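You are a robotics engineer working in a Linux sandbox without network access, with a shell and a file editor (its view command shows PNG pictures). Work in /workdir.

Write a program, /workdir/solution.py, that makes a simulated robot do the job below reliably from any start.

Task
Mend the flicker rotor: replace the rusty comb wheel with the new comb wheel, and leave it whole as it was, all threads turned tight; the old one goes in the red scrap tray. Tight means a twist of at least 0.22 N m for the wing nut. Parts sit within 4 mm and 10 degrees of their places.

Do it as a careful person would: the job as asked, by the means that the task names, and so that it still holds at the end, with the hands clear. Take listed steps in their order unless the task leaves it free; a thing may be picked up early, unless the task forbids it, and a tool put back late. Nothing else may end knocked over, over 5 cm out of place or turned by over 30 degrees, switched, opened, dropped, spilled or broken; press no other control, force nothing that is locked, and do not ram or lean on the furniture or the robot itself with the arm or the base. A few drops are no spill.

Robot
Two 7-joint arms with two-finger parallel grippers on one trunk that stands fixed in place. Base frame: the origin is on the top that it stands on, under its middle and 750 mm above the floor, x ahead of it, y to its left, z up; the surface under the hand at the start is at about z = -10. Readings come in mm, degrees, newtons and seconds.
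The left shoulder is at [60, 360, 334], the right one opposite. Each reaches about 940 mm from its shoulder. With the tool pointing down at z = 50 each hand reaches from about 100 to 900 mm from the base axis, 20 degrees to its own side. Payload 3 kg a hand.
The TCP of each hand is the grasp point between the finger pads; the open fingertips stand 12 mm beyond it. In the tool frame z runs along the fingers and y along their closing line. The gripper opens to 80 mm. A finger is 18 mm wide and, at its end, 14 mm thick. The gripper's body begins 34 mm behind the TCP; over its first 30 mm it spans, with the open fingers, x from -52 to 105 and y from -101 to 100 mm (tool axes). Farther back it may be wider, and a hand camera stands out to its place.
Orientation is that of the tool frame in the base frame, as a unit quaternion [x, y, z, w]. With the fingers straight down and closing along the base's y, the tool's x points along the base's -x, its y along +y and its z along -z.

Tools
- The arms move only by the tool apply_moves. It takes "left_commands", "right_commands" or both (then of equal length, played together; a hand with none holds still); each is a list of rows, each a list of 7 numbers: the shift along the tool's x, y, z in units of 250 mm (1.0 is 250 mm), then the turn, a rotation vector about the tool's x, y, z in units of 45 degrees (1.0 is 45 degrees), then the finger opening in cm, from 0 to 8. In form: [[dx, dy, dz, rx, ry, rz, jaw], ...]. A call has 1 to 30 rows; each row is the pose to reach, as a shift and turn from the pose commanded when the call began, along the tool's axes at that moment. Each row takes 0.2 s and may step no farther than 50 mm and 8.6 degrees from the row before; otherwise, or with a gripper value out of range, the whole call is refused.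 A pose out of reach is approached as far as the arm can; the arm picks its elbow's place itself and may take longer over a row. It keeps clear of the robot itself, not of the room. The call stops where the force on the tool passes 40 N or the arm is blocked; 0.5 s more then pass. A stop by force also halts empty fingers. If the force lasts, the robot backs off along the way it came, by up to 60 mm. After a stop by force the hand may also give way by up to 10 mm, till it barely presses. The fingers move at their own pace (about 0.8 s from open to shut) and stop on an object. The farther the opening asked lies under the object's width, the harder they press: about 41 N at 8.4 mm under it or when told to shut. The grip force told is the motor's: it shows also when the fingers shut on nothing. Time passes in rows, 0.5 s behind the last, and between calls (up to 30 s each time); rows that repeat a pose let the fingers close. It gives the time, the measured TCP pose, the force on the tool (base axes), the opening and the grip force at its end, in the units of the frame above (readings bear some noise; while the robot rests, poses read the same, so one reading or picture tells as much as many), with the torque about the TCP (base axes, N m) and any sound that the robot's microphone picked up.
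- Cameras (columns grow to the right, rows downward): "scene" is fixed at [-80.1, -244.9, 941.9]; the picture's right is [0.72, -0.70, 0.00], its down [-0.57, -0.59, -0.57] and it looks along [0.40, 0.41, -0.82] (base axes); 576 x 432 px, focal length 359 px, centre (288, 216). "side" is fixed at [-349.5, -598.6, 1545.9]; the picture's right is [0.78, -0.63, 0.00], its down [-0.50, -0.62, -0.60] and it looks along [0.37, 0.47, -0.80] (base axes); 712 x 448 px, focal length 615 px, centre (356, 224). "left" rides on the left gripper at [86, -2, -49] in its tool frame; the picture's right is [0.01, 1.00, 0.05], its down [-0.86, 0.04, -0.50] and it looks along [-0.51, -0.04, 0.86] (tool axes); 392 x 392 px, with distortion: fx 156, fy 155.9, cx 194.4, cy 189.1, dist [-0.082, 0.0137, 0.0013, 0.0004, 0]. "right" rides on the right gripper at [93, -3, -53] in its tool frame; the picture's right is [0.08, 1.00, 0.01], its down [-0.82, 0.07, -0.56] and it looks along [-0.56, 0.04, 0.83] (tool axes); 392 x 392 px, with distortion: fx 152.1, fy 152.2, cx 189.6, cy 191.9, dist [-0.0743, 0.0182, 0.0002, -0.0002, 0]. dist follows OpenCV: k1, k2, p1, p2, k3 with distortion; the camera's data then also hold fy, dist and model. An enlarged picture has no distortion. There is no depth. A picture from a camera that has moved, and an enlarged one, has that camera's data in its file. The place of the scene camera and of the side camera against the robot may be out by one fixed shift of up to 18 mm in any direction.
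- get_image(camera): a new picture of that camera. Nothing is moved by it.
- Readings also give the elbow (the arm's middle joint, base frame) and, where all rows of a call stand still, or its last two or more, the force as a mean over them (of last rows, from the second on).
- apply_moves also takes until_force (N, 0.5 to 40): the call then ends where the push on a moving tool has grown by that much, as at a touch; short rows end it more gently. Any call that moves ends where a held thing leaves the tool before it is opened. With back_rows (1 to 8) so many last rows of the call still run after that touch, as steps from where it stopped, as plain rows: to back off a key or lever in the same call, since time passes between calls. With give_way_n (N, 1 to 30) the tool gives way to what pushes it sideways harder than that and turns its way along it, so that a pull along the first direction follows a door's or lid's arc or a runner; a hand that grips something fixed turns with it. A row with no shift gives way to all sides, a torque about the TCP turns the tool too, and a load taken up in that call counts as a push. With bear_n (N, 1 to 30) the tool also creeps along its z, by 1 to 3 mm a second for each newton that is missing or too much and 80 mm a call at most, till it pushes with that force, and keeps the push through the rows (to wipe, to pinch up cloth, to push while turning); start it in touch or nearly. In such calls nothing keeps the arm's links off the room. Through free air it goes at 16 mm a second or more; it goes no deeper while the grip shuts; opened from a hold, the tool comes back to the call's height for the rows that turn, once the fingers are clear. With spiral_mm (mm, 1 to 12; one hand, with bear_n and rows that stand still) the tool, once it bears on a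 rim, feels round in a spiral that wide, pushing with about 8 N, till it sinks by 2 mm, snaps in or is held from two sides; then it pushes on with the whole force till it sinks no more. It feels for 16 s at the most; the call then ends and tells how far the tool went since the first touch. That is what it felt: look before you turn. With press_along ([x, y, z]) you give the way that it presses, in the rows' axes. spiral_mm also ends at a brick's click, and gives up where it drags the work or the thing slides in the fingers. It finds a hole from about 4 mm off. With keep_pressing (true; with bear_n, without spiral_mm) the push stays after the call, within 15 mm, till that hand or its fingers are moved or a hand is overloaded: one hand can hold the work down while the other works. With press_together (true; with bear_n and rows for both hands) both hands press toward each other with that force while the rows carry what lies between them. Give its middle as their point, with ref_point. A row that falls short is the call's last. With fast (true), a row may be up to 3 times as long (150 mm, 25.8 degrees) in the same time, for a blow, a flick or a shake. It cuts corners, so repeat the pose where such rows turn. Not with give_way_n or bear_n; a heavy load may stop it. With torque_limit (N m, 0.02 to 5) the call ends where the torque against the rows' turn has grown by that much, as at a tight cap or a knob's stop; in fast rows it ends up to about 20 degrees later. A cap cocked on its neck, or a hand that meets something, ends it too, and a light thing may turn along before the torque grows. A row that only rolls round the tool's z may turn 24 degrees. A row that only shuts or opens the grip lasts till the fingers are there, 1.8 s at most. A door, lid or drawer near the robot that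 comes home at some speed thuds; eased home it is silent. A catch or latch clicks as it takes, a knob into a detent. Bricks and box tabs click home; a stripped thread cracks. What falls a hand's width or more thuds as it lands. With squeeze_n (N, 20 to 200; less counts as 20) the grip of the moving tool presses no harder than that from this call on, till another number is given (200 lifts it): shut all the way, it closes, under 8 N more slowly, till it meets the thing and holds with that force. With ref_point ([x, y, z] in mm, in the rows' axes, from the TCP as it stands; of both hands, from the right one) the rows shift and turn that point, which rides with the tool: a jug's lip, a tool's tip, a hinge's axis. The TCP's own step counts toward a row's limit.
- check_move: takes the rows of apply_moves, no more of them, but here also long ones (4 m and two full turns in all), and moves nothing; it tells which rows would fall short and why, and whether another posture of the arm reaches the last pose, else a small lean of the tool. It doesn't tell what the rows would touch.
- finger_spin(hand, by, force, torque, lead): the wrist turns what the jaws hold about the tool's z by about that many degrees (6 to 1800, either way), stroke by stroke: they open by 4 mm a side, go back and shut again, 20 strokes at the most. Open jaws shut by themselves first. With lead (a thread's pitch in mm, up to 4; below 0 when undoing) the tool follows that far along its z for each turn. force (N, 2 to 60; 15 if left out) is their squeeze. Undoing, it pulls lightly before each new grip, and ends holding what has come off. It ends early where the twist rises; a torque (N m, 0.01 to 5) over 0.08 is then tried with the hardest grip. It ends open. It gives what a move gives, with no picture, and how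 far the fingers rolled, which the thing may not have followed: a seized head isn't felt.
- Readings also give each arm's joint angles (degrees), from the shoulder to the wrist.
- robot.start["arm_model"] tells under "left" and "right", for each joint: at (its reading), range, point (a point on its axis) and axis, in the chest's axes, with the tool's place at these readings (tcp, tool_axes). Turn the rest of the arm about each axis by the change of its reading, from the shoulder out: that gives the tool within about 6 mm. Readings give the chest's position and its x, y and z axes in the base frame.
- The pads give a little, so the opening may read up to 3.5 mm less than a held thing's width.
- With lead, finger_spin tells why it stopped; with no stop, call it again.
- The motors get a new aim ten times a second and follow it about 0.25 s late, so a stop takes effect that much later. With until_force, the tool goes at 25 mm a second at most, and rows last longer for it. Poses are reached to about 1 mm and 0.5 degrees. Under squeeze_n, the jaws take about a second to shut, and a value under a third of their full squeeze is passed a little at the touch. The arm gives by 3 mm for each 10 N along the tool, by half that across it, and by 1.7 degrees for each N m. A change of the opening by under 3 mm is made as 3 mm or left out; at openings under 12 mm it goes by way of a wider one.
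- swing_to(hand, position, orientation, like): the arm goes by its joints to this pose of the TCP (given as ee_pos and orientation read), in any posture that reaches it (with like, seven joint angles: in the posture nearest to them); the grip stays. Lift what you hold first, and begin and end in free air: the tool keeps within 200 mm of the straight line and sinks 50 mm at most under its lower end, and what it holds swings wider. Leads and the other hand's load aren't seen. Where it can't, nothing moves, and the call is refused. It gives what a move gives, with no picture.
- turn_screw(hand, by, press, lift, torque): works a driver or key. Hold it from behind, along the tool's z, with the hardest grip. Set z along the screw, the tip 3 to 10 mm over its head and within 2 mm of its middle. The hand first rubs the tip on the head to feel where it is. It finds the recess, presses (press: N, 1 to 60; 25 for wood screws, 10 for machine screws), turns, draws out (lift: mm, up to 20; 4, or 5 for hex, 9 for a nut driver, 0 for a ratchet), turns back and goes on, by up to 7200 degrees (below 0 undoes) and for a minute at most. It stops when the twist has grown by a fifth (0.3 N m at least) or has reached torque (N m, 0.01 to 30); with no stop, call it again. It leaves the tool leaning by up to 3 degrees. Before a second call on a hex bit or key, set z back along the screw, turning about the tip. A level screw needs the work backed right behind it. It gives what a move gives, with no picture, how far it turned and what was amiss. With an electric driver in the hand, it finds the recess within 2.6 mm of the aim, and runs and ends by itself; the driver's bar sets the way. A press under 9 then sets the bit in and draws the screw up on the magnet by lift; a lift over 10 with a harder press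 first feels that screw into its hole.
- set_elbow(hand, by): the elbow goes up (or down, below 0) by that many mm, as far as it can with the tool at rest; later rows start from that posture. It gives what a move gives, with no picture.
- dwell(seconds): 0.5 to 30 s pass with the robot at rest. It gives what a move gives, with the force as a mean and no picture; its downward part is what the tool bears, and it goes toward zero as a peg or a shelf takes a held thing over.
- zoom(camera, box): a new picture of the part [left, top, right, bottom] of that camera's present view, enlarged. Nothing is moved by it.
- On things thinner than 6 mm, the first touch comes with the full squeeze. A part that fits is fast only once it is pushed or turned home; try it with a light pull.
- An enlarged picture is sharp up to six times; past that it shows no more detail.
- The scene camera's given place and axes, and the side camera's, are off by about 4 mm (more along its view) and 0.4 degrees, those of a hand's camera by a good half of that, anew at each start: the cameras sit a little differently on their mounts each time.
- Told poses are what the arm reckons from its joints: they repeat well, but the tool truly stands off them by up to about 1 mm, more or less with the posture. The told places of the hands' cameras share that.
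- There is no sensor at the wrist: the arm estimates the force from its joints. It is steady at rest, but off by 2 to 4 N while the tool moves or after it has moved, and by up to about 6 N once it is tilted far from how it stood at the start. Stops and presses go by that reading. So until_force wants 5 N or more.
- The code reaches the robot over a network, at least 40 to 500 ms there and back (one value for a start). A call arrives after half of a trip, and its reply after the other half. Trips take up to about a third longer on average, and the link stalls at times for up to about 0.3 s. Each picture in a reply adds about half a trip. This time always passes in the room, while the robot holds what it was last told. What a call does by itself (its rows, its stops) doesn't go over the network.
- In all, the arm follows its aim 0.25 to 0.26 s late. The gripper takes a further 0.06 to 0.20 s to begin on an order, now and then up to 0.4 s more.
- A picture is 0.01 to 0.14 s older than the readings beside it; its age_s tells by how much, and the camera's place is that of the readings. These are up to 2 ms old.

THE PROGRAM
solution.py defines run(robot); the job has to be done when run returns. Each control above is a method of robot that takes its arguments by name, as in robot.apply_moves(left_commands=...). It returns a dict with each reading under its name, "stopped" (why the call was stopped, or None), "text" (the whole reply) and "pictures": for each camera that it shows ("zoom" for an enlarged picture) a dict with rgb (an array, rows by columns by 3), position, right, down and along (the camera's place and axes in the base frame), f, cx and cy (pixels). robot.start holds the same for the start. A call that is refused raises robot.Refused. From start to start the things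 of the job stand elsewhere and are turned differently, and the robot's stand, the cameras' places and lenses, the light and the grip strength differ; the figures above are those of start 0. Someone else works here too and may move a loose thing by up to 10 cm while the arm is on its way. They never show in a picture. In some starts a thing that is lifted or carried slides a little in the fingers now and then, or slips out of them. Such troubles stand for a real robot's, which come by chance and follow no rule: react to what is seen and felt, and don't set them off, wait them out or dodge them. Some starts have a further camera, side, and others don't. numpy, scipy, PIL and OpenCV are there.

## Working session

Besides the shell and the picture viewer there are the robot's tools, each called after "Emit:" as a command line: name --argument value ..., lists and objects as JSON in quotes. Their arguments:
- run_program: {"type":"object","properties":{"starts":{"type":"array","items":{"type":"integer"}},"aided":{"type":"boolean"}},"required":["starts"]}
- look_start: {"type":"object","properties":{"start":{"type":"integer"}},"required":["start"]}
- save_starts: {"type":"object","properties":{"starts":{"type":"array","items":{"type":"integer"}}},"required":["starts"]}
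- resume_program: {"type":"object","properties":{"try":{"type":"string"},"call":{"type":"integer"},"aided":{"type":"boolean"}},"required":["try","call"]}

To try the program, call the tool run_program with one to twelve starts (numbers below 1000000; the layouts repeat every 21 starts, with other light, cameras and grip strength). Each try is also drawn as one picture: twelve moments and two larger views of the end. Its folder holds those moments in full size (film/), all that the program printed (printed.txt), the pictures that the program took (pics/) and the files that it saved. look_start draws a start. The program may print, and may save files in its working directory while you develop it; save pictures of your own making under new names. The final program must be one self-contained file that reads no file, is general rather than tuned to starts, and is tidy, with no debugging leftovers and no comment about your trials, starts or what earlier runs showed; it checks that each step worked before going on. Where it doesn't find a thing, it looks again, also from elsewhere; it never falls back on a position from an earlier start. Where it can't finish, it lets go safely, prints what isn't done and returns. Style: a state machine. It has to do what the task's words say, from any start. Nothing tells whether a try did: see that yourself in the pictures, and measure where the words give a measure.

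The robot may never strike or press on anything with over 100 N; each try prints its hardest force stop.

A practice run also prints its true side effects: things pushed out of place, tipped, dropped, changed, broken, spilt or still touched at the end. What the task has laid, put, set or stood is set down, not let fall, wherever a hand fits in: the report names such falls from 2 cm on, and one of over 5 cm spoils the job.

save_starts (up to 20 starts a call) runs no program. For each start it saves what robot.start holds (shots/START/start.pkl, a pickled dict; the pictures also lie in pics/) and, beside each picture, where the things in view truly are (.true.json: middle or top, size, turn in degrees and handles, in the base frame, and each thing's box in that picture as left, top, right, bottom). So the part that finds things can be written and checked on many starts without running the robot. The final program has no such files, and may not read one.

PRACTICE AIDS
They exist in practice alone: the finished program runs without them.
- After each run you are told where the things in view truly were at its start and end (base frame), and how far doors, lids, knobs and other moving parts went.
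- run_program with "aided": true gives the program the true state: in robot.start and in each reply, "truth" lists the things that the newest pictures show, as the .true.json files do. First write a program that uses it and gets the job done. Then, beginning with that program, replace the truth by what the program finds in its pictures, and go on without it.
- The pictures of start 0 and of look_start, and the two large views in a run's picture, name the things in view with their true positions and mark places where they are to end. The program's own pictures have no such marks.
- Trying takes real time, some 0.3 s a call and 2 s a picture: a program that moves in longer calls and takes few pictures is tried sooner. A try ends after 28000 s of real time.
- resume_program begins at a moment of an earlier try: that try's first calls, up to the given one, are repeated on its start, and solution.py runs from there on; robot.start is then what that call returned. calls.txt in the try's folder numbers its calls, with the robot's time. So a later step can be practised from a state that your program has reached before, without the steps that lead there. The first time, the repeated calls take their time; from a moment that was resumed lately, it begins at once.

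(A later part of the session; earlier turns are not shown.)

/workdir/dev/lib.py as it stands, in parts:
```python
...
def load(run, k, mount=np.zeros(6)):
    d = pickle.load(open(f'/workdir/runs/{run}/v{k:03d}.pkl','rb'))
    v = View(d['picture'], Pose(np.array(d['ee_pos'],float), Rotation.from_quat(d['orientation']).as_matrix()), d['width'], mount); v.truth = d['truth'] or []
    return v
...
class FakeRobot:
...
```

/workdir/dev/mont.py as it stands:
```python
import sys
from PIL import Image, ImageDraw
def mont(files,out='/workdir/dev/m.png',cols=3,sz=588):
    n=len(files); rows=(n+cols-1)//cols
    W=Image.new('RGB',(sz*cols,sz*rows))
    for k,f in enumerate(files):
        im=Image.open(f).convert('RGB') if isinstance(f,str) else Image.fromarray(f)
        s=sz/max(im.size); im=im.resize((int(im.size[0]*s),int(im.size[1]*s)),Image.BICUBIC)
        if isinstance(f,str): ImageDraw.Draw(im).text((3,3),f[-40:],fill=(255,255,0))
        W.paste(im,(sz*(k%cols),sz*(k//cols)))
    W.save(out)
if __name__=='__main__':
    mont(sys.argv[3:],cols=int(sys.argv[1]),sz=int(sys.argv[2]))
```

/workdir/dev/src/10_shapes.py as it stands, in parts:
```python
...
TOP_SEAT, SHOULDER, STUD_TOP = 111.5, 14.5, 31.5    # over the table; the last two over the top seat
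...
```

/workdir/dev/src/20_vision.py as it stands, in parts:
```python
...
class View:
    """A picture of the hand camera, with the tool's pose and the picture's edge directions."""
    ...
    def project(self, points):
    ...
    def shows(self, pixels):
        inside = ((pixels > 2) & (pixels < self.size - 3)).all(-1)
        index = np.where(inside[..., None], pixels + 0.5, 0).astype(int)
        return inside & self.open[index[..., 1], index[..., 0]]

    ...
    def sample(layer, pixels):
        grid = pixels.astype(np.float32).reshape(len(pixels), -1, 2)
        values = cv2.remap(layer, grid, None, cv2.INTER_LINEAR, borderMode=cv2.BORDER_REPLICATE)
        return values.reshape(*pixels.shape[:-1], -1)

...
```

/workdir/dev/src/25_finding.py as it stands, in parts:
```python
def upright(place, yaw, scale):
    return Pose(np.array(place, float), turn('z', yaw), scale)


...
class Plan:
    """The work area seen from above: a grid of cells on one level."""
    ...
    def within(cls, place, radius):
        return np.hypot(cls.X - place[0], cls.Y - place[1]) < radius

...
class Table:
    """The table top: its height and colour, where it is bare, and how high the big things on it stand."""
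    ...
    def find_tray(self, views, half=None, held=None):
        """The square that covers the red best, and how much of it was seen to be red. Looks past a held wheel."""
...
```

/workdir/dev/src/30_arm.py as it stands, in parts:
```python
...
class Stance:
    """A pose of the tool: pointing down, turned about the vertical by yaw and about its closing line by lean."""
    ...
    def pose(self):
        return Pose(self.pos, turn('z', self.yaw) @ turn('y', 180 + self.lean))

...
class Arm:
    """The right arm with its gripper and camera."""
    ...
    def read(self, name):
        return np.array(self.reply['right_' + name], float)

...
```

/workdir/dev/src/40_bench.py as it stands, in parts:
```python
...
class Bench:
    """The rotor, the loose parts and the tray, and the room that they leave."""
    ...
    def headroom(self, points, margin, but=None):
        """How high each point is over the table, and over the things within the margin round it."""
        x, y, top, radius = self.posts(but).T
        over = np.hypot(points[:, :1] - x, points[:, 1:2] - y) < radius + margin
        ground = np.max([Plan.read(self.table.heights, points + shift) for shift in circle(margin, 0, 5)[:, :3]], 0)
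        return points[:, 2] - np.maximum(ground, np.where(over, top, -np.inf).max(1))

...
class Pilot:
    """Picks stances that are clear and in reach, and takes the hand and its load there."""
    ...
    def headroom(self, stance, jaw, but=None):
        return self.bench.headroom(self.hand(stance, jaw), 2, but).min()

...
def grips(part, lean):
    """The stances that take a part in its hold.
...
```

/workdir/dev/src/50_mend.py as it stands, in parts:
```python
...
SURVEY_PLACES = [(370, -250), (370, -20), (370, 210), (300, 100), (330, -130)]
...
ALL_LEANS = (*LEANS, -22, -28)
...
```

Emit:
run_program --starts '[20,46,47,48,49,50,51,52,53,54,55,56]'

```text
start 20: the program ran to its end; ended at 775 s after 429 calls; force stops 0; side effects: none; picture: runs/046_start20/film.png
truly, at the start (base frame, mm): comb wheel middle [335.0, 44.0, 64.0], turned -103.0 degrees; comb wheel middle [320.0, 241.0, 7.0], turned -4.0 degrees; brass spacer middle [335.0, 44.0, 104.0], turned -103.0 degrees; comb wheel middle [335.0, 44.0, 117.0], turned -103.0 degrees; end disc middle [335.0, 44.0, 128.0], turned -103.0 degrees; wing nut middle [335.0, 44.0, 142.0], turned 87.0 degrees; rusty comb wheel middle [335.0, 44.0, 91.0], turned -103.0 degrees; red scrap tray inside top [430.0, -270.0, 4.0], turned -64.0 degrees; leaflet middle [619.0, 97.0, 136.0], turned -98.0 degrees; flicker case middle [699.0, 451.0, 105.0], turned -112.0 degrees; red scrap tray middle [430.0, -270.0, 15.0], turned -64.0 degrees
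truly, at the end (base frame, mm): comb wheel middle [334.0, 44.0, 64.0], turned -104.0 degrees; comb wheel middle [335.0, 44.0, 90.0], turned -16.0 degrees; brass spacer middle [334.0, 45.0, 103.0], turned -107.0 degrees; comb wheel middle [335.0, 44.0, 117.0], turned -109.0 degrees; end disc middle [334.0, 44.0, 127.0], turned -107.0 degrees; wing nut middle [335.0, 44.0, 140.0], turned 165.0 degrees; rusty comb wheel middle [432.0, -273.0, 11.0], turned -117.0 degrees; red scrap tray inside top [430.0, -270.0, 4.0], turned -64.0 degrees; red scrap tray middle [430.0, -270.0, 15.0], turned -64.0 degrees; leaflet middle [619.0, 97.0, 136.0], turned -98.0 degrees
The rotor is mended, its nut tightened with 0.96 N m; the rusty wheel is in the tray.

start 46: the program ran to its end; ended at 681 s after 453 calls; force stops 0; side effects: none; picture: runs/046_start46/film.png
truly, at the start (base frame, mm): comb wheel middle [354.0, 39.0, 67.0], turned -98.0 degrees; comb wheel middle [189.0, 219.0, 7.0], turned 62.0 degrees; comb wheel middle [354.0, 39.0, 123.0], turned -98.0 degrees; end disc middle [354.0, 39.0, 134.0], turned -98.0 degrees; wing nut middle [354.0, 39.0, 148.0], turned 98.0 degrees; rusty comb wheel middle [354.0, 39.0, 95.0], turned -98.0 degrees; red scrap tray inside top [218.0, -228.0, 3.0], turned -105.0 degrees; leaflet middle [538.0, 45.0, 127.0], turned -92.0 degrees; flicker case middle [706.0, 492.0, 107.0], turned -41.0 degrees
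truly, at the end (base frame, mm): comb wheel middle [354.0, 39.0, 67.0], turned -100.0 degrees; comb wheel middle [353.0, 39.0, 94.0], turned 78.0 degrees; comb wheel middle [354.0, 39.0, 122.0], turned -103.0 degrees; end disc middle [353.0, 39.0, 133.0], turned -40.0 degrees; wing nut middle [354.0, 39.0, 147.0], turned 175.0 degrees; rusty comb wheel middle [216.0, -227.0, 11.0], turned -173.0 degrees; red scrap tray inside top [218.0, -228.0, 3.0], turned -105.0 degrees; red scrap tray middle [218.0, -228.0, 13.0], turned -105.0 degrees
The rotor is mended, its nut tightened with 0.84 N m; the rusty wheel is in the tray.

start 47: the program ran to its end; ended at 480 s after 344 calls; force stops 0; side effects: none; picture: runs/046_start47/film.png
truly, at the start (base frame, mm): comb wheel middle [335.0, -36.0, 58.0], turned -95.0 degrees; comb wheel middle [221.0, 105.0, 0.0], turned 52.0 degrees; brass spacer middle [335.0, -36.0, 100.0], turned -95.0 degrees; comb wheel middle [335.0, -36.0, 113.0], turned -95.0 degrees; end disc middle [335.0, -36.0, 124.0], turned -95.0 degrees; wing nut middle [335.0, -36.0, 138.0], turned 166.0 degrees; rusty comb wheel middle [335.0, -36.0, 86.0], turned -95.0 degrees; red scrap tray inside top [245.0, -247.0, -4.0], turned -124.0 degrees; leaflet middle [571.0, -40.0, 133.0], turned -82.0 degrees; red scrap tray middle [245.0, -247.0, 7.0], turned -124.0 degrees
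truly, at the end (base frame, mm): comb wheel middle [335.0, -36.0, 58.0], turned -95.0 degrees; brass spacer middle [335.0, -36.0, 72.0], turned -96.0 degrees; comb wheel middle [335.0, -35.0, 86.0], turned 83.0 degrees; brass spacer middle [336.0, -36.0, 100.0], turned -101.0 degrees; comb wheel middle [335.0, -35.0, 113.0], turned -97.0 degrees; end disc middle [434.0, -105.0, -5.0], turned 141.0 degrees; wing nut middle [339.0, 184.0, 3.0], turned 98.0 degrees; rusty comb wheel middle [243.0, -248.0, 4.0], turned -173.0 degrees; red scrap tray inside top [245.0, -247.0, -4.0], turned -124.0 degrees; red scrap tray middle [245.0, -247.0, 7.0], turned -124.0 degrees; leaflet middle [571.0, -40.0, 133.0], turned -82.0 degrees
Setback in step PICK_UP with the end disc: the fingers are empty.
Setback in step PICK_UP with the end disc: the end disc is not where it was.
Setback in step PICK_UP with the end disc: the end disc is out of reach.
Setback in step PICK_UP with the end disc: the end disc is out of reach.
Setback in step PICK_UP with the end disc: the end disc is out of reach.
Setback in step PICK_UP with the end disc: the end disc is out of reach.
Setback in step PICK_UP with the end disc: the end disc is out of reach.
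Setback in step PICK_UP with the end disc: the end disc is out of reach.
Giving up. Not done: rebuilding the rotor with the new wheel, tightening the wing nut

start 48: the program ran to its end; ended at 836 s after 491 calls; force stops 0; side effects: none; picture: runs/046_start48/film.png
truly, at the start (base frame, mm): comb wheel middle [316.0, -33.0, 59.0], turned -76.0 degrees; comb wheel middle [243.0, 166.0, -1.0], turned -13.0 degrees; brass spacer middle [316.0, -33.0, 100.0], turned -76.0 degrees; comb wheel middle [316.0, -33.0, 114.0], turned -76.0 degrees; end disc middle [316.0, -33.0, 125.0], turned -76.0 degrees; wing nut middle [316.0, -33.0, 139.0], turned -76.0 degrees; rusty comb wheel middle [316.0, -33.0, 86.0], turned -76.0 degrees; red scrap tray inside top [336.0, -367.0, -4.0], turned -98.0 degrees; leaflet middle [579.0, 7.0, 114.0], turned -89.0 degrees; red scrap tray middle [336.0, -367.0, 7.0], turned -98.0 degrees
truly, at the end (base frame, mm): comb wheel middle [316.0, -33.0, 59.0], turned -78.0 degrees; comb wheel middle [316.0, -33.0, 86.0], turned 10.0 degrees; comb wheel middle [316.0, -33.0, 113.0], turned -81.0 degrees; end disc middle [316.0, -34.0, 124.0], turned -129.0 degrees; wing nut middle [316.0, -33.0, 138.0], turned -103.0 degrees; rusty comb wheel middle [335.0, -369.0, 4.0], turned -124.0 degrees; red scrap tray inside top [336.0, -367.0, -4.0], turned -98.0 degrees; red scrap tray middle [336.0, -367.0, 7.0], turned -98.0 degrees
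Setback in step PICK_UP with the wing nut: the wing nut is not where it was.
The rotor is mended, its nut tightened with 0.78 N m; the rusty wheel is in the tray.

start 49: the program ran to its end; ended at 909 s after 729 calls; force stops 0; side effects: none; picture: runs/046_start49/film.png
truly, at the start (base frame, mm): comb wheel middle [233.0, 149.0, 65.0], turned -81.0 degrees; comb wheel middle [77.0, 209.0, 5.0], turned -132.0 degrees; comb wheel middle [233.0, 149.0, 121.0], turned -81.0 degrees; end disc middle [233.0, 149.0, 132.0], turned -81.0 degrees; wing nut middle [233.0, 149.0, 147.0], turned -37.0 degrees; rusty comb wheel middle [233.0, 149.0, 93.0], turned -81.0 degrees; red scrap tray inside top [208.0, -135.0, 1.0], turned -78.0 degrees; flicker case middle [396.0, 681.0, 108.0], turned -53.0 degrees; leaflet middle [448.0, 189.0, 136.0], turned -92.0 degrees
truly, at the end (base frame, mm): comb wheel middle [233.0, 149.0, 65.0], turned -82.0 degrees; comb wheel middle [234.0, 149.0, 93.0], turned -174.0 degrees; comb wheel middle [233.0, 149.0, 120.0], turned -86.0 degrees; end disc middle [234.0, 149.0, 131.0], turned -83.0 degrees; wing nut middle [233.0, 149.0, 145.0], turned -166.0 degrees; rusty comb wheel middle [209.0, -136.0, 9.0], turned -96.0 degrees; red scrap tray inside top [208.0, -135.0, 1.0], turned -78.0 degrees; red scrap tray middle [208.0, -135.0, 12.0], turned -78.0 degrees; leaflet middle [448.0, 189.0, 136.0], turned -92.0 degrees
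Setback in step MEASURE with the rotor: the arm fell short.
Setback in step PUT_ON with the top wheel: the fingers are empty.
Setback in step PICK_UP with the wing nut: the wing nut is not where it was.
The rotor is mended, its nut tightened with 0.82 N m; the rusty wheel is in the tray.

start 50: the program ran to its end; ended at 850 s after 493 calls; force stops 0; side effects: none; picture: runs/046_start50/film.png
truly, at the start (base frame, mm): comb wheel middle [341.0, 170.0, 54.0], turned -95.0 degrees; brass spacer middle [341.0, 170.0, 67.0], turned -95.0 degrees; comb wheel middle [224.0, 179.0, -2.0], turned 103.0 degrees; brass spacer middle [341.0, 170.0, 93.0], turned -95.0 degrees; comb wheel middle [341.0, 170.0, 106.0], turned -95.0 degrees; end disc middle [341.0, 170.0, 116.0], turned -95.0 degrees; wing nut middle [341.0, 170.0, 129.0], turned -95.0 degrees; rusty comb wheel middle [341.0, 170.0, 80.0], turned -95.0 degrees; red scrap tray inside top [311.0, -169.0, -6.0], turned -129.0 degrees; leaflet middle [547.0, 186.0, 130.0], turned -101.0 degrees; flicker case middle [655.0, 638.0, 91.0], turned -73.0 degrees
truly, at the end (base frame, mm): comb wheel middle [341.0, 170.0, 54.0], turned -96.0 degrees; comb wheel middle [341.0, 170.0, 80.0], turned 81.0 degrees; brass spacer middle [341.0, 169.0, 92.0], turned -104.0 degrees; comb wheel middle [341.0, 170.0, 105.0], turned -102.0 degrees; end disc middle [342.0, 169.0, 115.0], turned -125.0 degrees; wing nut middle [341.0, 170.0, 129.0], turned 167.0 degrees; rusty comb wheel middle [314.0, -169.0, 2.0], turned -109.0 degrees; red scrap tray inside top [311.0, -169.0, -6.0], turned -129.0 degrees; red scrap tray middle [311.0, -169.0, 5.0], turned -129.0 degrees
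Setback in step PICK_UP with the end disc: the end disc is not where it was.
The rotor is mended, its nut tightened with 0.94 N m; the rusty wheel is in the tray.

start 51: the program ran to its end; ended at 702 s after 487 calls; force stops 0; side effects: none; picture: runs/046_start51/film.png
truly, at the start (base frame, mm): comb wheel middle [306.0, 44.0, 54.0], turned -102.0 degrees; comb wheel middle [342.0, 294.0, -2.0], turned 1.0 degrees; comb wheel middle [306.0, 44.0, 106.0], turned -102.0 degrees; end disc middle [306.0, 44.0, 117.0], turned -102.0 degrees; wing nut middle [306.0, 44.0, 130.0], turned 110.0 degrees; rusty comb wheel middle [306.0, 44.0, 80.0], turned -102.0 degrees; red scrap tray inside top [191.0, -149.0, -5.0], turned -90.0 degrees; flicker case middle [673.0, 452.0, 97.0], turned -105.0 degrees; leaflet middle [574.0, 91.0, 114.0], turned -111.0 degrees
truly, at the end (base frame, mm): comb wheel middle [306.0, 44.0, 54.0], turned -103.0 degrees; comb wheel middle [306.0, 44.0, 80.0], turned -15.0 degrees; comb wheel middle [306.0, 44.0, 106.0], turned -109.0 degrees; end disc middle [306.0, 43.0, 116.0], turned -116.0 degrees; wing nut middle [306.0, 44.0, 129.0], turned -139.0 degrees; rusty comb wheel middle [192.0, -148.0, 2.0], turned -71.0 degrees; red scrap tray inside top [191.0, -149.0, -5.0], turned -90.0 degrees; red scrap tray middle [191.0, -149.0, 6.0], turned -90.0 degrees
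Setback in step PICK_UP with the new wheel: the new wheel is not where it was.
The rotor is mended, its nut tightened with 0.91 N m; the rusty wheel is in the tray.

start 52: the program ran to its end; ended at 680 s after 445 calls; force stops 0; side effects: none; picture: runs/046_start52/film.png
truly, at the start (base frame, mm): comb wheel middle [315.0, -46.0, 60.0], turned -92.0 degrees; brass spacer middle [315.0, -46.0, 73.0], turned -92.0 degrees; comb wheel middle [336.0, 236.0, 5.0], turned -103.0 degrees; brass spacer middle [315.0, -46.0, 99.0], turned -92.0 degrees; comb wheel middle [315.0, -46.0, 112.0], turned -92.0 degrees; end disc middle [315.0, -46.0, 122.0], turned -92.0 degrees; wing nut middle [315.0, -46.0, 136.0], turned 5.0 degrees; rusty comb wheel middle [315.0, -46.0, 86.0], turned -92.0 degrees; red scrap tray inside top [270.0, -299.0, 1.0], turned -48.0 degrees; leaflet middle [547.0, -145.0, 129.0], turned -94.0 degrees; red scrap tray middle [270.0, -299.0, 12.0], turned -48.0 degrees
truly, at the end (base frame, mm): comb wheel middle [315.0, -46.0, 60.0], turned -96.0 degrees; brass spacer middle [314.0, -45.0, 73.0], turned -96.0 degrees; comb wheel middle [315.0, -46.0, 86.0], turned -97.0 degrees; brass spacer middle [315.0, -46.0, 99.0], turned -120.0 degrees; comb wheel middle [315.0, -46.0, 111.0], turned -11.0 degrees; end disc middle [315.0, -46.0, 121.0], turned -50.0 degrees; wing nut middle [315.0, -46.0, 134.0], turned 172.0 degrees; rusty comb wheel middle [268.0, -300.0, 9.0], turned 178.0 degrees; red scrap tray inside top [270.0, -299.0, 1.0], turned -48.0 degrees; red scrap tray middle [270.0, -299.0, 12.0], turned -48.0 degrees; leaflet middle [547.0, -145.0, 129.0], turned -94.0 degrees
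The rotor is mended, its nut tightened with 0.78 N m; the rusty wheel is in the tray.

start 53: the program ran to its end; ended at 706 s after 409 calls; force stops 0; side effects: none; picture: runs/046_start53/film.png
truly, at the start (base frame, mm): comb wheel middle [298.0, 179.0, 64.0], turned -87.0 degrees; comb wheel middle [312.0, 292.0, 6.0], turned -104.0 degrees; brass spacer middle [298.0, 179.0, 105.0], turned -87.0 degrees; comb wheel middle [298.0, 179.0, 118.0], turned -87.0 degrees; end disc middle [298.0, 179.0, 129.0], turned -87.0 degrees; wing nut middle [298.0, 179.0, 143.0], turned -69.0 degrees; rusty comb wheel middle [298.0, 179.0, 91.0], turned -87.0 degrees; red scrap tray inside top [259.0, -202.0, 2.0], turned -130.0 degrees; leaflet middle [541.0, 162.0, 131.0], turned -88.0 degrees; flicker case middle [505.0, 688.0, 107.0], turned -128.0 degrees
truly, at the end (base frame, mm): comb wheel middle [298.0, 179.0, 64.0], turned -88.0 degrees; comb wheel middle [297.0, 178.0, 91.0], turned -90.0 degrees; brass spacer middle [298.0, 178.0, 104.0], turned -93.0 degrees; comb wheel middle [298.0, 179.0, 117.0], turned -93.0 degrees; end disc middle [297.0, 178.0, 128.0], turned -102.0 degrees; wing nut middle [298.0, 179.0, 141.0], turned -149.0 degrees; rusty comb wheel middle [259.0, -200.0, 10.0], turned -102.0 degrees; red scrap tray inside top [259.0, -202.0, 2.0], turned -130.0 degrees; red scrap tray middle [259.0, -202.0, 13.0], turned -130.0 degrees
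The rotor is mended, its nut tightened with 0.89 N m; the rusty wheel is in the tray.

start 54: the program ran to its end; ended at 741 s after 408 calls; force stops 0; side effects: none; picture: runs/046_start54/film.png
truly, at the start (base frame, mm): comb wheel middle [305.0, 127.0, 57.0], turned -80.0 degrees; comb wheel middle [227.0, 234.0, 0.0], turned 50.0 degrees; comb wheel middle [305.0, 127.0, 111.0], turned -80.0 degrees; end disc middle [305.0, 127.0, 122.0], turned -80.0 degrees; wing nut middle [305.0, 127.0, 137.0], turned 163.0 degrees; rusty comb wheel middle [305.0, 127.0, 84.0], turned -80.0 degrees; red scrap tray inside top [488.0, -221.0, -4.0], turned -63.0 degrees; leaflet middle [582.0, 169.0, 129.0], turned -81.0 degrees; red scrap tray middle [488.0, -221.0, 8.0], turned -63.0 degrees
truly, at the end (base frame, mm): comb wheel middle [305.0, 127.0, 57.0], turned -81.0 degrees; comb wheel middle [305.0, 127.0, 84.0], turned 97.0 degrees; comb wheel middle [305.0, 127.0, 110.0], turned -86.0 degrees; end disc middle [305.0, 126.0, 121.0], turned -93.0 degrees; wing nut middle [305.0, 127.0, 134.0], turned -52.0 degrees; rusty comb wheel middle [488.0, -220.0, 4.0], turned -111.0 degrees; red scrap tray inside top [488.0, -221.0, -4.0], turned -63.0 degrees; red scrap tray middle [488.0, -221.0, 8.0], turned -63.0 degrees; leaflet middle [582.0, 169.0, 129.0], turned -81.0 degrees
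The rotor is mended, its nut tightened with 0.95 N m; the rusty wheel is in the tray.

start 55: the program ran to its end; ended at 751 s after 512 calls; force stops 0; side effects: none; picture: runs/046_start55/film.png
truly, at the start (base frame, mm): comb wheel middle [295.0, 120.0, 60.0], turned -86.0 degrees; comb wheel middle [346.0, 226.0, 4.0], turned 97.0 degrees; comb wheel middle [295.0, 120.0, 112.0], turned -86.0 degrees; end disc middle [295.0, 120.0, 122.0], turned -86.0 degrees; wing nut middle [295.0, 120.0, 135.0], turned -86.0 degrees; rusty comb wheel middle [295.0, 120.0, 86.0], turned -86.0 degrees; red scrap tray inside top [271.0, -226.0, 1.0], turned -103.0 degrees; leaflet middle [574.0, 127.0, 133.0], turned -89.0 degrees
truly, at the end (base frame, mm): comb wheel middle [294.0, 120.0, 60.0], turned -87.0 degrees; comb wheel middle [295.0, 120.0, 86.0], turned 90.0 degrees; comb wheel middle [295.0, 120.0, 112.0], turned -93.0 degrees; end disc middle [295.0, 120.0, 122.0], turned -64.0 degrees; wing nut middle [295.0, 120.0, 135.0], turned 177.0 degrees; rusty comb wheel middle [272.0, -224.0, 8.0], turned -160.0 degrees; red scrap tray inside top [271.0, -226.0, 1.0], turned -103.0 degrees; red scrap tray middle [271.0, -226.0, 11.0], turned -103.0 degrees
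Setback in step PICK_UP with the end disc: the fingers came down on something.
Setback in step PICK_UP with the wing nut: the wing nut is not where it was.
The rotor is mended, its nut tightened with 0.82 N m; the rusty wheel is in the tray.

start 56: the program ran to its end; ended at 624 s after 431 calls; force stops 0; side effects: none; picture: runs/046_start56/film.png
truly, at the start (base frame, mm): comb wheel middle [360.0, 110.0, 59.0], turned -96.0 degrees; comb wheel middle [219.0, 144.0, 2.0], turned 96.0 degrees; brass spacer middle [360.0, 110.0, 100.0], turned -96.0 degrees; comb wheel middle [360.0, 110.0, 113.0], turned -96.0 degrees; end disc middle [360.0, 110.0, 123.0], turned -96.0 degrees; wing nut middle [360.0, 110.0, 137.0], turned -96.0 degrees; rusty comb wheel middle [360.0, 110.0, 86.0], turned -96.0 degrees; red scrap tray inside top [251.0, -186.0, -2.0], turned -51.0 degrees; leaflet middle [636.0, 80.0, 117.0], turned -105.0 degrees
truly, at the end (base frame, mm): comb wheel middle [360.0, 110.0, 59.0], turned -97.0 degrees; comb wheel middle [360.0, 110.0, 86.0], turned 80.0 degrees; brass spacer middle [360.0, 110.0, 99.0], turned -102.0 degrees; comb wheel middle [360.0, 110.0, 113.0], turned -102.0 degrees; end disc middle [360.0, 111.0, 123.0], turned -116.0 degrees; wing nut middle [360.0, 110.0, 136.0], turned 114.0 degrees; rusty comb wheel middle [253.0, -183.0, 6.0], turned -110.0 degrees; red scrap tray inside top [251.0, -186.0, -2.0], turned -51.0 degrees; red scrap tray middle [251.0, -186.0, 10.0], turned -51.0 degrees
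The rotor is mended, its nut tightened with 0.93 N m; the rusty wheel is in the tray.
```

View /workdir/runs/046_start47/film.png

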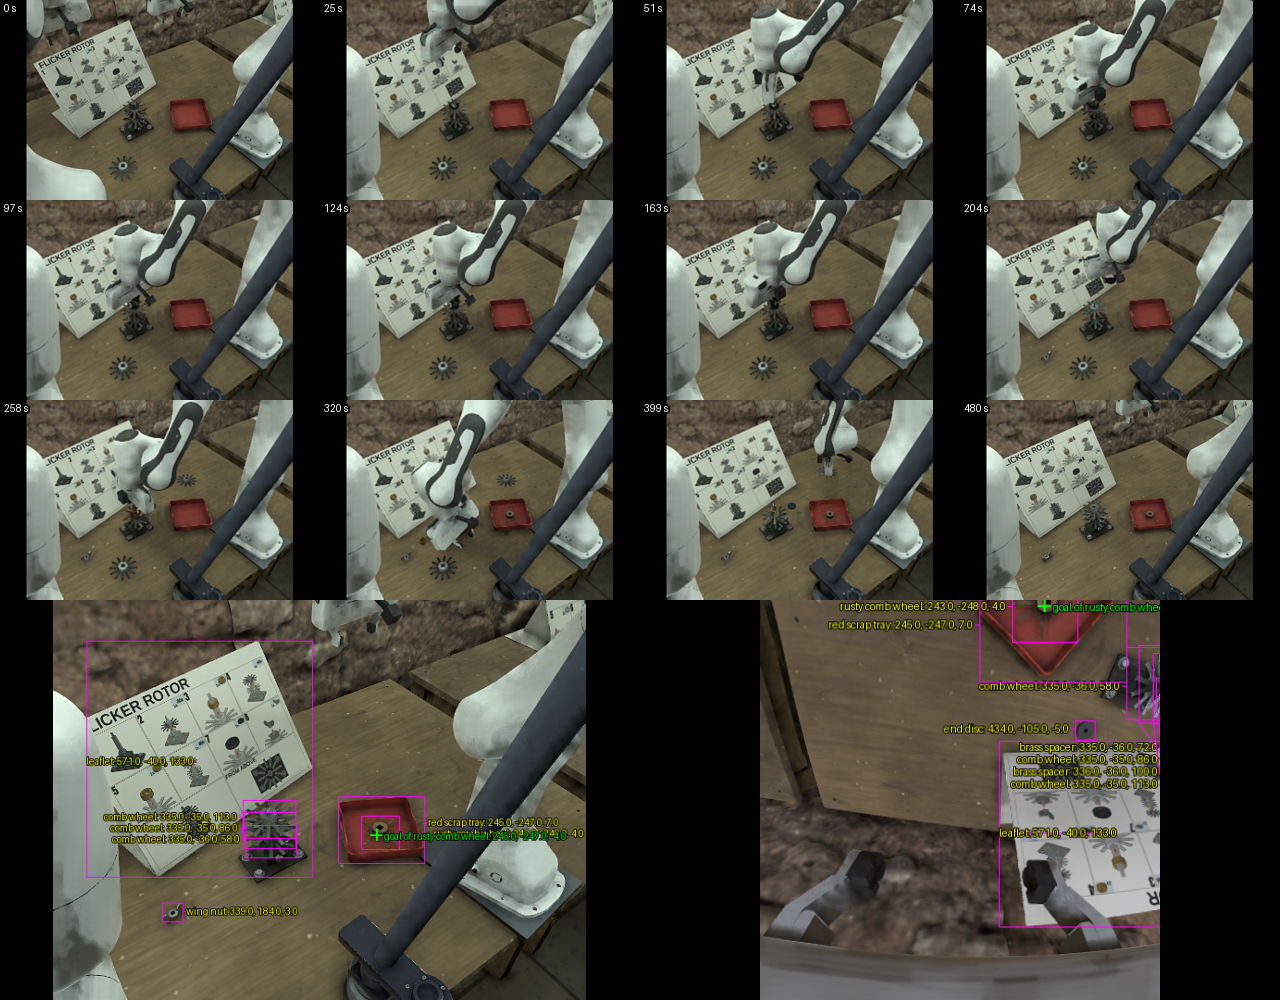

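```bash
cd /workdir && cp solution.py dev/solution_046.py && cp -r dev/src dev/src_046 && tail -62 runs/046_start47/calls.txt | awk '{printf "%s; ", $0}'; echo; ls runs/046_start47/pics | grep png | tail -22 | tr '\n' ' '; echo; ls dev; cat dev/build.py; cat dev/lib.py | head -120
```

```text
283 398.6 s check_move; 284 398.8 s check_move; 285 400.0 s apply_moves; 286 402.8 s apply_moves; 287 402.9 s zoom; 288 403.8 s apply_moves; 289 404.8 s apply_moves; 290 409.6 s apply_moves; 291 410.6 s apply_moves; 292 412.2 s apply_moves; 293 412.3 s zoom; 294 412.7 s check_move; 295 412.9 s check_move; 296 416.4 s apply_moves; 297 417.7 s apply_moves; 298 417.9 s zoom; 299 418.7 s apply_moves; 300 421.9 s apply_moves; 301 423.7 s apply_moves; 302 425.1 s apply_moves; 303 426.5 s apply_moves; 304 429.3 s apply_moves; 305 429.6 s check_move; 306 429.8 s check_move; 307 429.9 s zoom; 308 430.2 s check_move; 309 430.4 s check_move; 310 431.8 s apply_moves; 311 434.8 s apply_moves; 312 434.9 s zoom; 313 435.1 s zoom; 314 435.2 s zoom; 315 435.4 s zoom; 316 435.6 s zoom; 317 435.8 s check_move; 318 436.0 s check_move; 319 438.0 s apply_moves; 320 439.2 s apply_moves; 321 439.3 s zoom; 322 439.7 s check_move; 323 439.9 s check_move; 324 440.9 s apply_moves; 325 445.9 s apply_moves; 326 447.3 s apply_moves; 327 451.0 s apply_moves; 328 451.1 s zoom; 329 451.7 s check_move; 330 454.1 s apply_moves; 331 458.4 s swing_to; 332 459.8 s apply_moves; 333 461.0 s apply_moves; 334 462.4 s apply_moves; 335 463.6 s apply_moves; 336 465.1 s apply_moves; 337 466.2 s apply_moves; 338 467.6 s apply_moves; 339 468.8 s apply_moves; 340 470.3 s apply_moves; 341 471.5 s apply_moves; 342 472.9 s apply_moves; 343 477.7 s apply_moves; 344 480.3 s apply_moves; 
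237_zoom.png 243_zoom.png 254_right.png 260_zoom.png 270_zoom.png 281_zoom.png 288_zoom.png 294_zoom.png 304_zoom.png 312_zoom.png 317_zoom.png 328_zoom.png 334_zoom.png 339_zoom.png 349_zoom.png 354_zoom.png 355_zoom.png 356_zoom.png 357_zoom.png 358_zoom.png 363_zoom.png 371_zoom.png 
ba.pkl
base.py
build.py
cases.pkl
cfg.py
ed.py
j5.py
latest.txt
lg
lib.py
m.png
mont.py
solution_046.py
src
src_046
sv.py
t1.py
t2.py
t3.py
t4.py
t5.py
t6.py
t8.py
truth.py
wrap.py
x1.py
x2.py
x3.py
x4.py
x5.py
x6.py
x7.py
import sys, glob
mode = sys.argv[1]
s = ''.join(open(f).read() for f in sorted(glob.glob('/workdir/dev/src/*.py')))
if mode == 'final':
    s = ''.join(l for l in s.splitlines(True) if '#DBG' not in l).rstrip() + '\n'
else:
    s += ''.join(open(f).read() for f in sys.argv[2:]) + open('/workdir/dev/wrap.py').read()
compile(s, 'solution.py', 'exec')
open('/workdir/solution.py', 'w').write(s); print(len(s.splitlines()), 'lines')
import glob, pickle, sys, re, time
import numpy as np
np.set_printoptions(precision=2, suppress=True, linewidth=170)
exec(''.join(open(f).read() for f in sorted(glob.glob('/workdir/dev/src/*.py'))))
from mont import mont
def draw(v, items, k=2):
    im = cv2.resize(np.clip(v.rgb*min(2.0, 110/v.rgb.mean()),0,255).astype(np.uint8), None, fx=k, fy=k, interpolation=cv2.INTER_CUBIC)
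    m = cv2.resize(v.open.astype(np.uint8), None, fx=k, fy=k); cs,_ = cv2.findContours(1-m, cv2.RETR_LIST, cv2.CHAIN_APPROX_NONE); cv2.drawContours(im, cs, -1, (0,120,255), 1)
    for sh, po in items:
        for p in v.outline(sh, po)[1]: cv2.circle(im, tuple(np.rint(np.clip((p+.5)*k-.5,-999,9999)).astype(int)), 1, (0,255,0), -1)
    return im
def oldview(run, name, idx, mount=np.zeros(6)):
    """pictures of the exploring runs: tool pose from the printed line"""
    p = pickle.load(open(f'/workdir/runs/{run}/{name}.pkl','rb'))
    best=None
    for l in open(f'/workdir/runs/{run}/printed.txt'):
        m = re.search(r'\| t [\d.]+ \[(.*?)\] yaw (\S+) z \[(.*?)\].* w ([\d.]+)', l)
        if not m: continue
        pos = np.array(m.group(1).split(), float); z = np.array(m.group(3).split(), float)/57.3; z = np.array([*z, -np.sqrt(1-z@z)])
        a = np.radians(float(m.group(2))); x = -np.array([np.cos(a), np.sin(a), 0]); x[2] = -(x@z)/z[2]; x /= np.linalg.norm(x)
        tool = Pose(pos, np.stack([x, np.cross(z, x), z], 1))
        e = np.linalg.norm(tool.local(p['position'])-[90,0,-51])
        if best is None or e<best[0]: best=(e,tool,float(m.group(4)))
    return View(p, best[1], best[2], mount)
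def load(run, k, mount=np.zeros(6)):
    d = pickle.load(open(f'/workdir/runs/{run}/v{k:03d}.pkl','rb'))
    v = View(d['picture'], Pose(np.array(d['ee_pos'],float), Rotation.from_quat(d['orientation']).as_matrix()), d['width'], mount); v.truth = d['truth'] or []
    return v
def runs(*pat): return [f.split('/')[-1] for p in pat for f in sorted(glob.glob(f'/workdir/runs/{p}_start*'), key=lambda f:int(f.split('start')[-1]))]
def log(*a): pass
def calib(run):
    l=[l for l in open(f'/workdir/runs/{run}/log.txt') if l.startswith('crown [')][-1]
    m=re.match(r'crown \[(.*?)\] (\S+) (\S+) \[(.*?)\]',l)
    return upright(np.array(m[1].split(),float),float(m[2]),float(m[3])/96), np.array(m[4].split(),float)
def after(run, text):
    t=open(f'/workdir/runs/{run}/log.txt').read(); t=t[t.index(text):]
    return int(re.search(r' v(\d\d\d)',t)[1])
class FakeRobot:
    def __init__(s): s.start = pickle.load(open('/workdir/shots/0/start.pkl','rb'))
    def check_move(s, **k): return {'text': 'every row is in reach'}
def bench_of(run):
    crown, mount = calib(run)
    ov = [load(run, k, mount) for k in (1,3,5)]
    b = Bench(crown, Table(ov, crown.pos[2]-TOP_SEAT*crown.scale, crown.pos)); b.tray = b.table.find_tray(ov)[0]
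    return b, Pilot(Arm(FakeRobot()), b)
```

```bash
cd /workdir/dev && cat mont.py && python3 - <<'EOF'
import cv2, json, numpy as np
ims=[]
for n in (339,349,354,363,371):
    im=cv2.imread(f'/workdir/runs/046_start47/pics/{n}_zoom.png'); j=json.load(open(f'/workdir/runs/046_start47/pics/{n}_zoom.json')); print(n, im.shape, {k:j[k] for k in j if k in('position','f','along')})
    im=cv2.resize(im,(400,400)); cv2.putText(im,str(n),(5,20),0,.6,(0,255,255),2); ims.append(im)
ims.append(np.zeros_like(ims[0]))
cv2.imwrite('m.png',np.vstack([np.hstack(ims[:3]),np.hstack(ims[3:])]))
EOF
cat wrap.py; cat cfg.py; cat x7.py
```

```text
import sys
from PIL import Image, ImageDraw
def mont(files,out='/workdir/dev/m.png',cols=3,sz=588):
    n=len(files); rows=(n+cols-1)//cols
    W=Image.new('RGB',(sz*cols,sz*rows))
    for k,f in enumerate(files):
        im=Image.open(f).convert('RGB') if isinstance(f,str) else Image.fromarray(f)
        s=sz/max(im.size); im=im.resize((int(im.size[0]*s),int(im.size[1]*s)),Image.BICUBIC)
        if isinstance(f,str): ImageDraw.Draw(im).text((3,3),f[-40:],fill=(255,255,0))
        W.paste(im,(sz*(k%cols),sz*(k//cols)))
    W.save(out)
if __name__=='__main__':
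    mont(sys.argv[3:],cols=int(sys.argv[1]),sz=int(sys.argv[2]))
339 (392, 392, 3) {'position': [312.6, -141.8, 113.8], 'along': [0.5413, -0.0841, -0.8367], 'f': 447.3}
349 (392, 392, 3) {'position': [312.3, -141.8, 112.3], 'along': [0.546, -0.088, -0.8332], 'f': 447.3}
354 (392, 392, 3) {'position': [388.3, -195.2, 282.6], 'along': [0.0298, 0.3195, -0.9471], 'f': 322.7}
363 (392, 392, 3) {'position': [353.9, -152.2, 149.0], 'along': [0.5643, 0.3878, -0.7289], 'f': 689.6}
371 (392, 392, 3) {'position': [447.1, -94.1, 173.4], 'along': [-0.1782, -0.2585, -0.9494], 'f': 688.9}

# ---- development wrapper
import pickle as _pk, time as _time, traceback as _tb
np.set_printoptions(precision=1, suppress=True, linewidth=200)
_LOG = open('log.txt', 'w')
def log(*a): print(*[round(float(x), 2) if isinstance(x, (float, np.floating)) else x for x in a], file=_LOG, flush=True)
TRUTH = []
def truth(name): return [(t['centre'], t['yaw'], t['tilt'], t['foot_top_z'][0]) for t in TRUTH if t['name'] == name and 'centre' in t]
class _Spy:
    def __init__(s, robot): s.r, s.start, s.Refused, s.n, s.k, s.last = robot, robot.start, robot.Refused, 0, 0, robot.start; TRUTH[:] = robot.start.get('truth') or []
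    def __getattr__(s, name):
        def call(**kw):
            s.n += 1
            r = getattr(s.r, name)(**kw)
            opts = {k: (np.round(v, 2).tolist() if not isinstance(v, str) else v) for k, v in kw.items() if not k.endswith('commands') and k != 'camera'}
            if name == 'check_move':
                if 'every row' not in r['text']: log('   ', s.n, 'check', r['text'][:170].replace('\n', ' '))
                return r
            if 'right_ee_pos' in r: s.last = r
            if r.get('pictures'):
                s.k += 1; TRUTH[:] = r.get('truth') or []
                _pk.dump(dict(picture=list(r['pictures'].values())[0], truth=r.get('truth'), **{k: s.last['right_'+k] for k in ('ee_pos', 'orientation', 'width')}), open('v%03d.pkl' % s.k, 'wb'))
                log('   ', s.n, name, 'v%03d' % s.k, opts)
            else:
                R = Rotation.from_quat(r['right_orientation']).as_matrix()
                extra = [l.split('; the commanded pose')[0].replace('(right hand): the force on the tool changed by as much as was asked', 'TOUCH')[:260] for l in r['text'].split('\n') if not l.startswith(('left', 'right', 'chest', 'time_s', 'stops so', 'head'))]
                log('   ', s.n, name[:5], len(kw.get('right_commands', [])), opts or '', 't', r['time_s'], np.array(r['right_ee_pos']), 'yaw %.1f lean %.1f' % ((bearing(R[:, 1])-90+70) % 360-70, bearing([-R[2, 2], R[2, 0]])),
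                    'F', np.array(r['right_ft_force']), 'Tz', r['right_ft_torque'][2], 'w', r['right_width'], 'J', *[int(a) for a in r['right_joint angles'][:6]], *extra)
            return r
        return call
_run = run
def run(robot):
    t = _time.time(), _time.process_time()
    try: _run(_Spy(robot))
    except Exception as e: log(_tb.format_exc()); print('CRASH', repr(e))
    finally: log('real', _time.time()-t[0], 'cpu', _time.process_time()-t[1])
SEED, TOPPLE = 4, {'upper spacer': 3}

# dev harness: topples parts on purpose
import random
_r7 = random.Random(SEED)
_park = Mend.park
_left7 = Counter(TOPPLE)
def _topple(self):
    part, pilot, arm = self.part, self.pilot, self.arm
    if self.state is State.GIVE_UP or part.hold is not Hold.PROPER: return _park(self)
    if _left7[part.name] <= 0:
        if sum(_left7.values()) <= 0: print('all topples recovered'); return State.GIVE_UP
        self.fell = None
        return _park(self)
    _left7[part.name] -= 1; self.troubles.clear(); self.fell = part
    _park(self)
    if part.kind is NUT:
        part.hold = Hold.ANYHOW
        s = pilot.choose([gripping(NUT, part.pose, part.pose.yaw + a, 0).raised(3) for a in (-270, -90, 90, 270)], part.jaw, but=part, drop=4)
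    else: s = pilot.choose([gripping(SPACER, part.pose, a, -20) for a in YAWS], part.jaw, but=part, drop=4)
    arm.jaw = part.jaw; pilot.travel(pilot.hover(s)); arm.feel(s); arm.set_jaw(SHUT); self.take(part, part.pose); self.draw_off()
    for spot in self.bench.parking_spots(part):
        yaws = list(YAWS); _r7.shuffle(yaws)
        lean = _r7.uniform(62, 80) if part.kind is NUT else 70
        for y in yaws[:8]:
            s = pilot.choose([Stance(spot + 14 * UP, y, lean)], part.jaw, drop=40)
            if s: break
        if s: break
    s = s.raised(max(0, -pilot.headroom(s, part.jaw)) + 4)
    pilot.travel(pilot.hover(s)); arm.feel(s)
    arm.set_jaw(part.jaw + 10); arm.go(pilot.hover(s).raised(30)); arm.go(replace(arm.stance, lean=45))
    arm.look()
    name = {SPACER: 'brass spacer', NUT: 'wing nut'}[part.kind]
    msg = ('TOPPLE', part.name, [x[1:3] for x in truth(name) if x[0][2] < 30]); log(*msg); print(*msg)
    pilot.held = None; part.pose = upright(spot, 0, part.seat.scale); self.bench.loose.append(part)
    return State.SEARCH
Mend.park = _topple
_dec = Mend.decide
def _decide(self):
    if not self.pilot.held and self.part in self.bench.loose and getattr(self, 'fell', None) is self.part: self.arm.unwind(); return State.PICK_UP
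    return _dec(self)
Mend.decide = _decide
_gf = Mend.grip_for
def _gf2(self, part, holds):
    r = _gf(self, part, holds); log('HOLD', part.hold.name, r[1], 'tilt', part.pose.tilt)
    if part.hold is not Hold.PROPER: print('  ', part.hold.name, round(part.pose.tilt), end=' ')
    return r
Mend.grip_for = _gf2
```

View /workdir/dev/m.png

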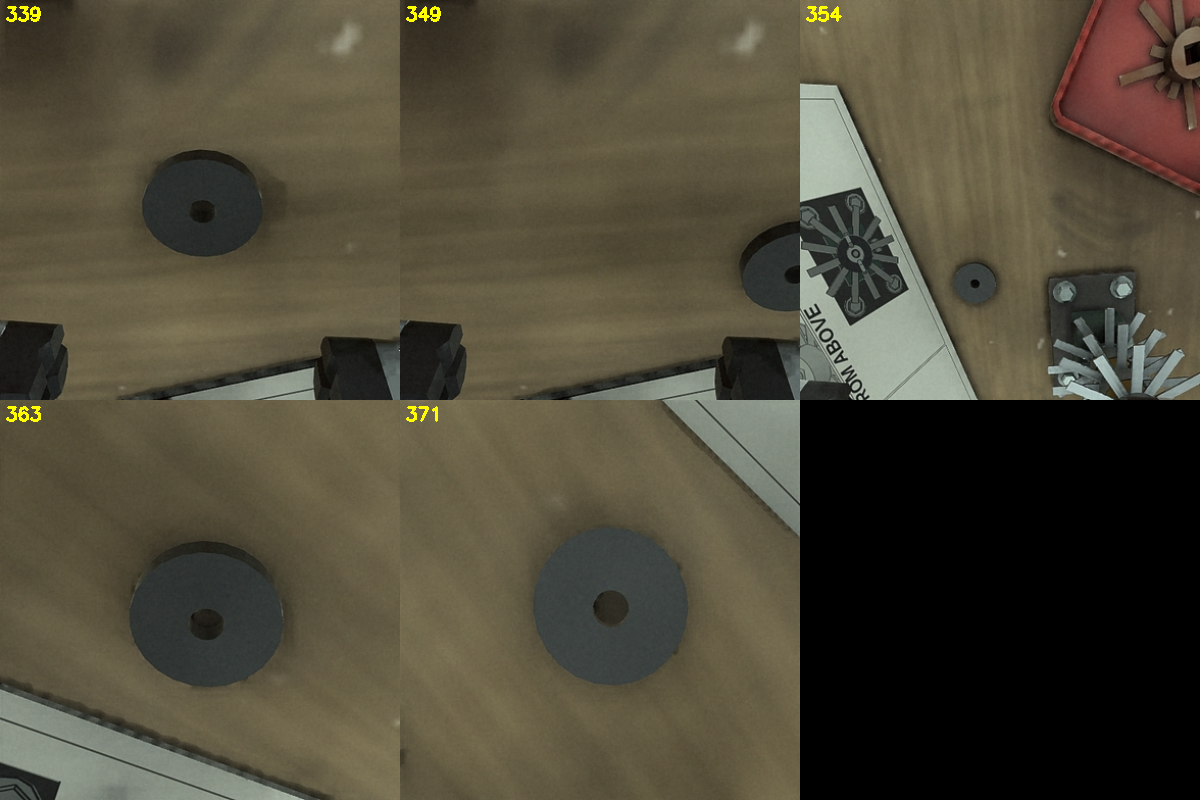

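```bash
cd /workdir/dev && ls ../runs/046_start47/pics | head -16 | tr '\n' ' '; cat > t9.py <<'EOF'
from lib import *
import json
from PIL import Image
def pic(f):
    j=json.load(open(f.replace('.png','.json'))); j['rgb']=np.array(Image.open(f).convert('RGB')); return j
def bench_final(run, crown):
    fs=[f for f in sorted(glob.glob(f'/workdir/runs/{run}/pics/*_right.png')) if '/000_' not in f][:3]
    ov=[View(pic(f), Stance(np.array([x,y,340.]),0,30).pose, 80, np.zeros(6)) for f,(x,y) in zip(fs,SURVEY_PLACES)]
    b = Bench(crown, Table(ov, crown.pos[2]-TOP_SEAT*crown.scale, crown.pos)); b.tray = b.table.find_tray(ov)[0]
    return b, Pilot(Arm(FakeRobot()), b), ov
if __name__=='__main__':
    crown=upright([335,-36,105.3],-95,1.02)
    b,p,ov=bench_final('046_start47',crown)
    print('table z',b.table.z)
    nut=b.stack.pop(); disc=b.stack.pop(); disc.pose=upright([434,-105,b.table.z],0,1.02); nut.pose=upright([339,184,b.table.z],98,1.02); b.loose+=[disc,nut]
    for y in (-200,-150,-105,-50,0,50): print(y,[int(Plan.read(b.table.heights,np.array([x,y,0.]))-b.table.z) for x in range(400,561,10)])
    for lean in ALL_LEANS:
        print(lean,[(s.yaw,int(p.headroom(s,disc.jaw,disc))) for s in grips(disc,lean) if p.headroom(s,disc.jaw,disc)>-30])
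    cells=Plan.cells(b.table.z); ims=[]
    for v in ov:
        px=v.project(cells); im=(v.sample(v.rgb,px)*v.shows(px)[...,None]).astype(np.uint8); ims.append(im)
    h=np.clip(b.table.heights-b.table.z,0,255).astype(np.uint8); im=ims[1].copy(); im[...,0]=np.where(h>0,255,im[...,0]); im[Plan.within(disc.pose.pos,18)]=(0,255,0); ims.append(im)
    mont([i[::-1,::-1].copy() for i in ims],cols=2,sz=640)
EOF
python3 t9.py
```

```text
000_left.json 000_left.png 000_right.json 000_right.png 000_scene.json 000_scene.png 000_side.json 000_side.png 008_right.json 008_right.png 009_zoom.json 009_zoom.png 011_right.json 011_right.png 012_zoom.json 012_zoom.png table z -8.430000000000007
-200 [0, 0, 0, 0, 0, 0, 0, 0, 0, 17, 44, 70, 88, 105, 132, 158, 176]
-150 [0, 0, 0, 0, 0, 0, 0, 0, 17, 35, 61, 88, 105, 123, 149, 176, 193]
-105 [0, 0, 0, 0, 0, 0, 0, 17, 35, 52, 79, 105, 123, 140, 167, 193, 211]
-50 [0, 0, 0, 0, 0, 0, 8, 35, 52, 70, 96, 123, 140, 158, 184, 211, 228]
0 [0, 0, 0, 0, 0, 0, 17, 44, 61, 79, 105, 132, 149, 167, 193, 220, 237]
50 [0, 0, 0, 0, 0, 8, 35, 61, 79, 96, 123, 149, 167, 184, 211, 237, 255]
0 [(15, -28)]
-15 []
20 []
36 []
48 []
-22 []
-28 []
```

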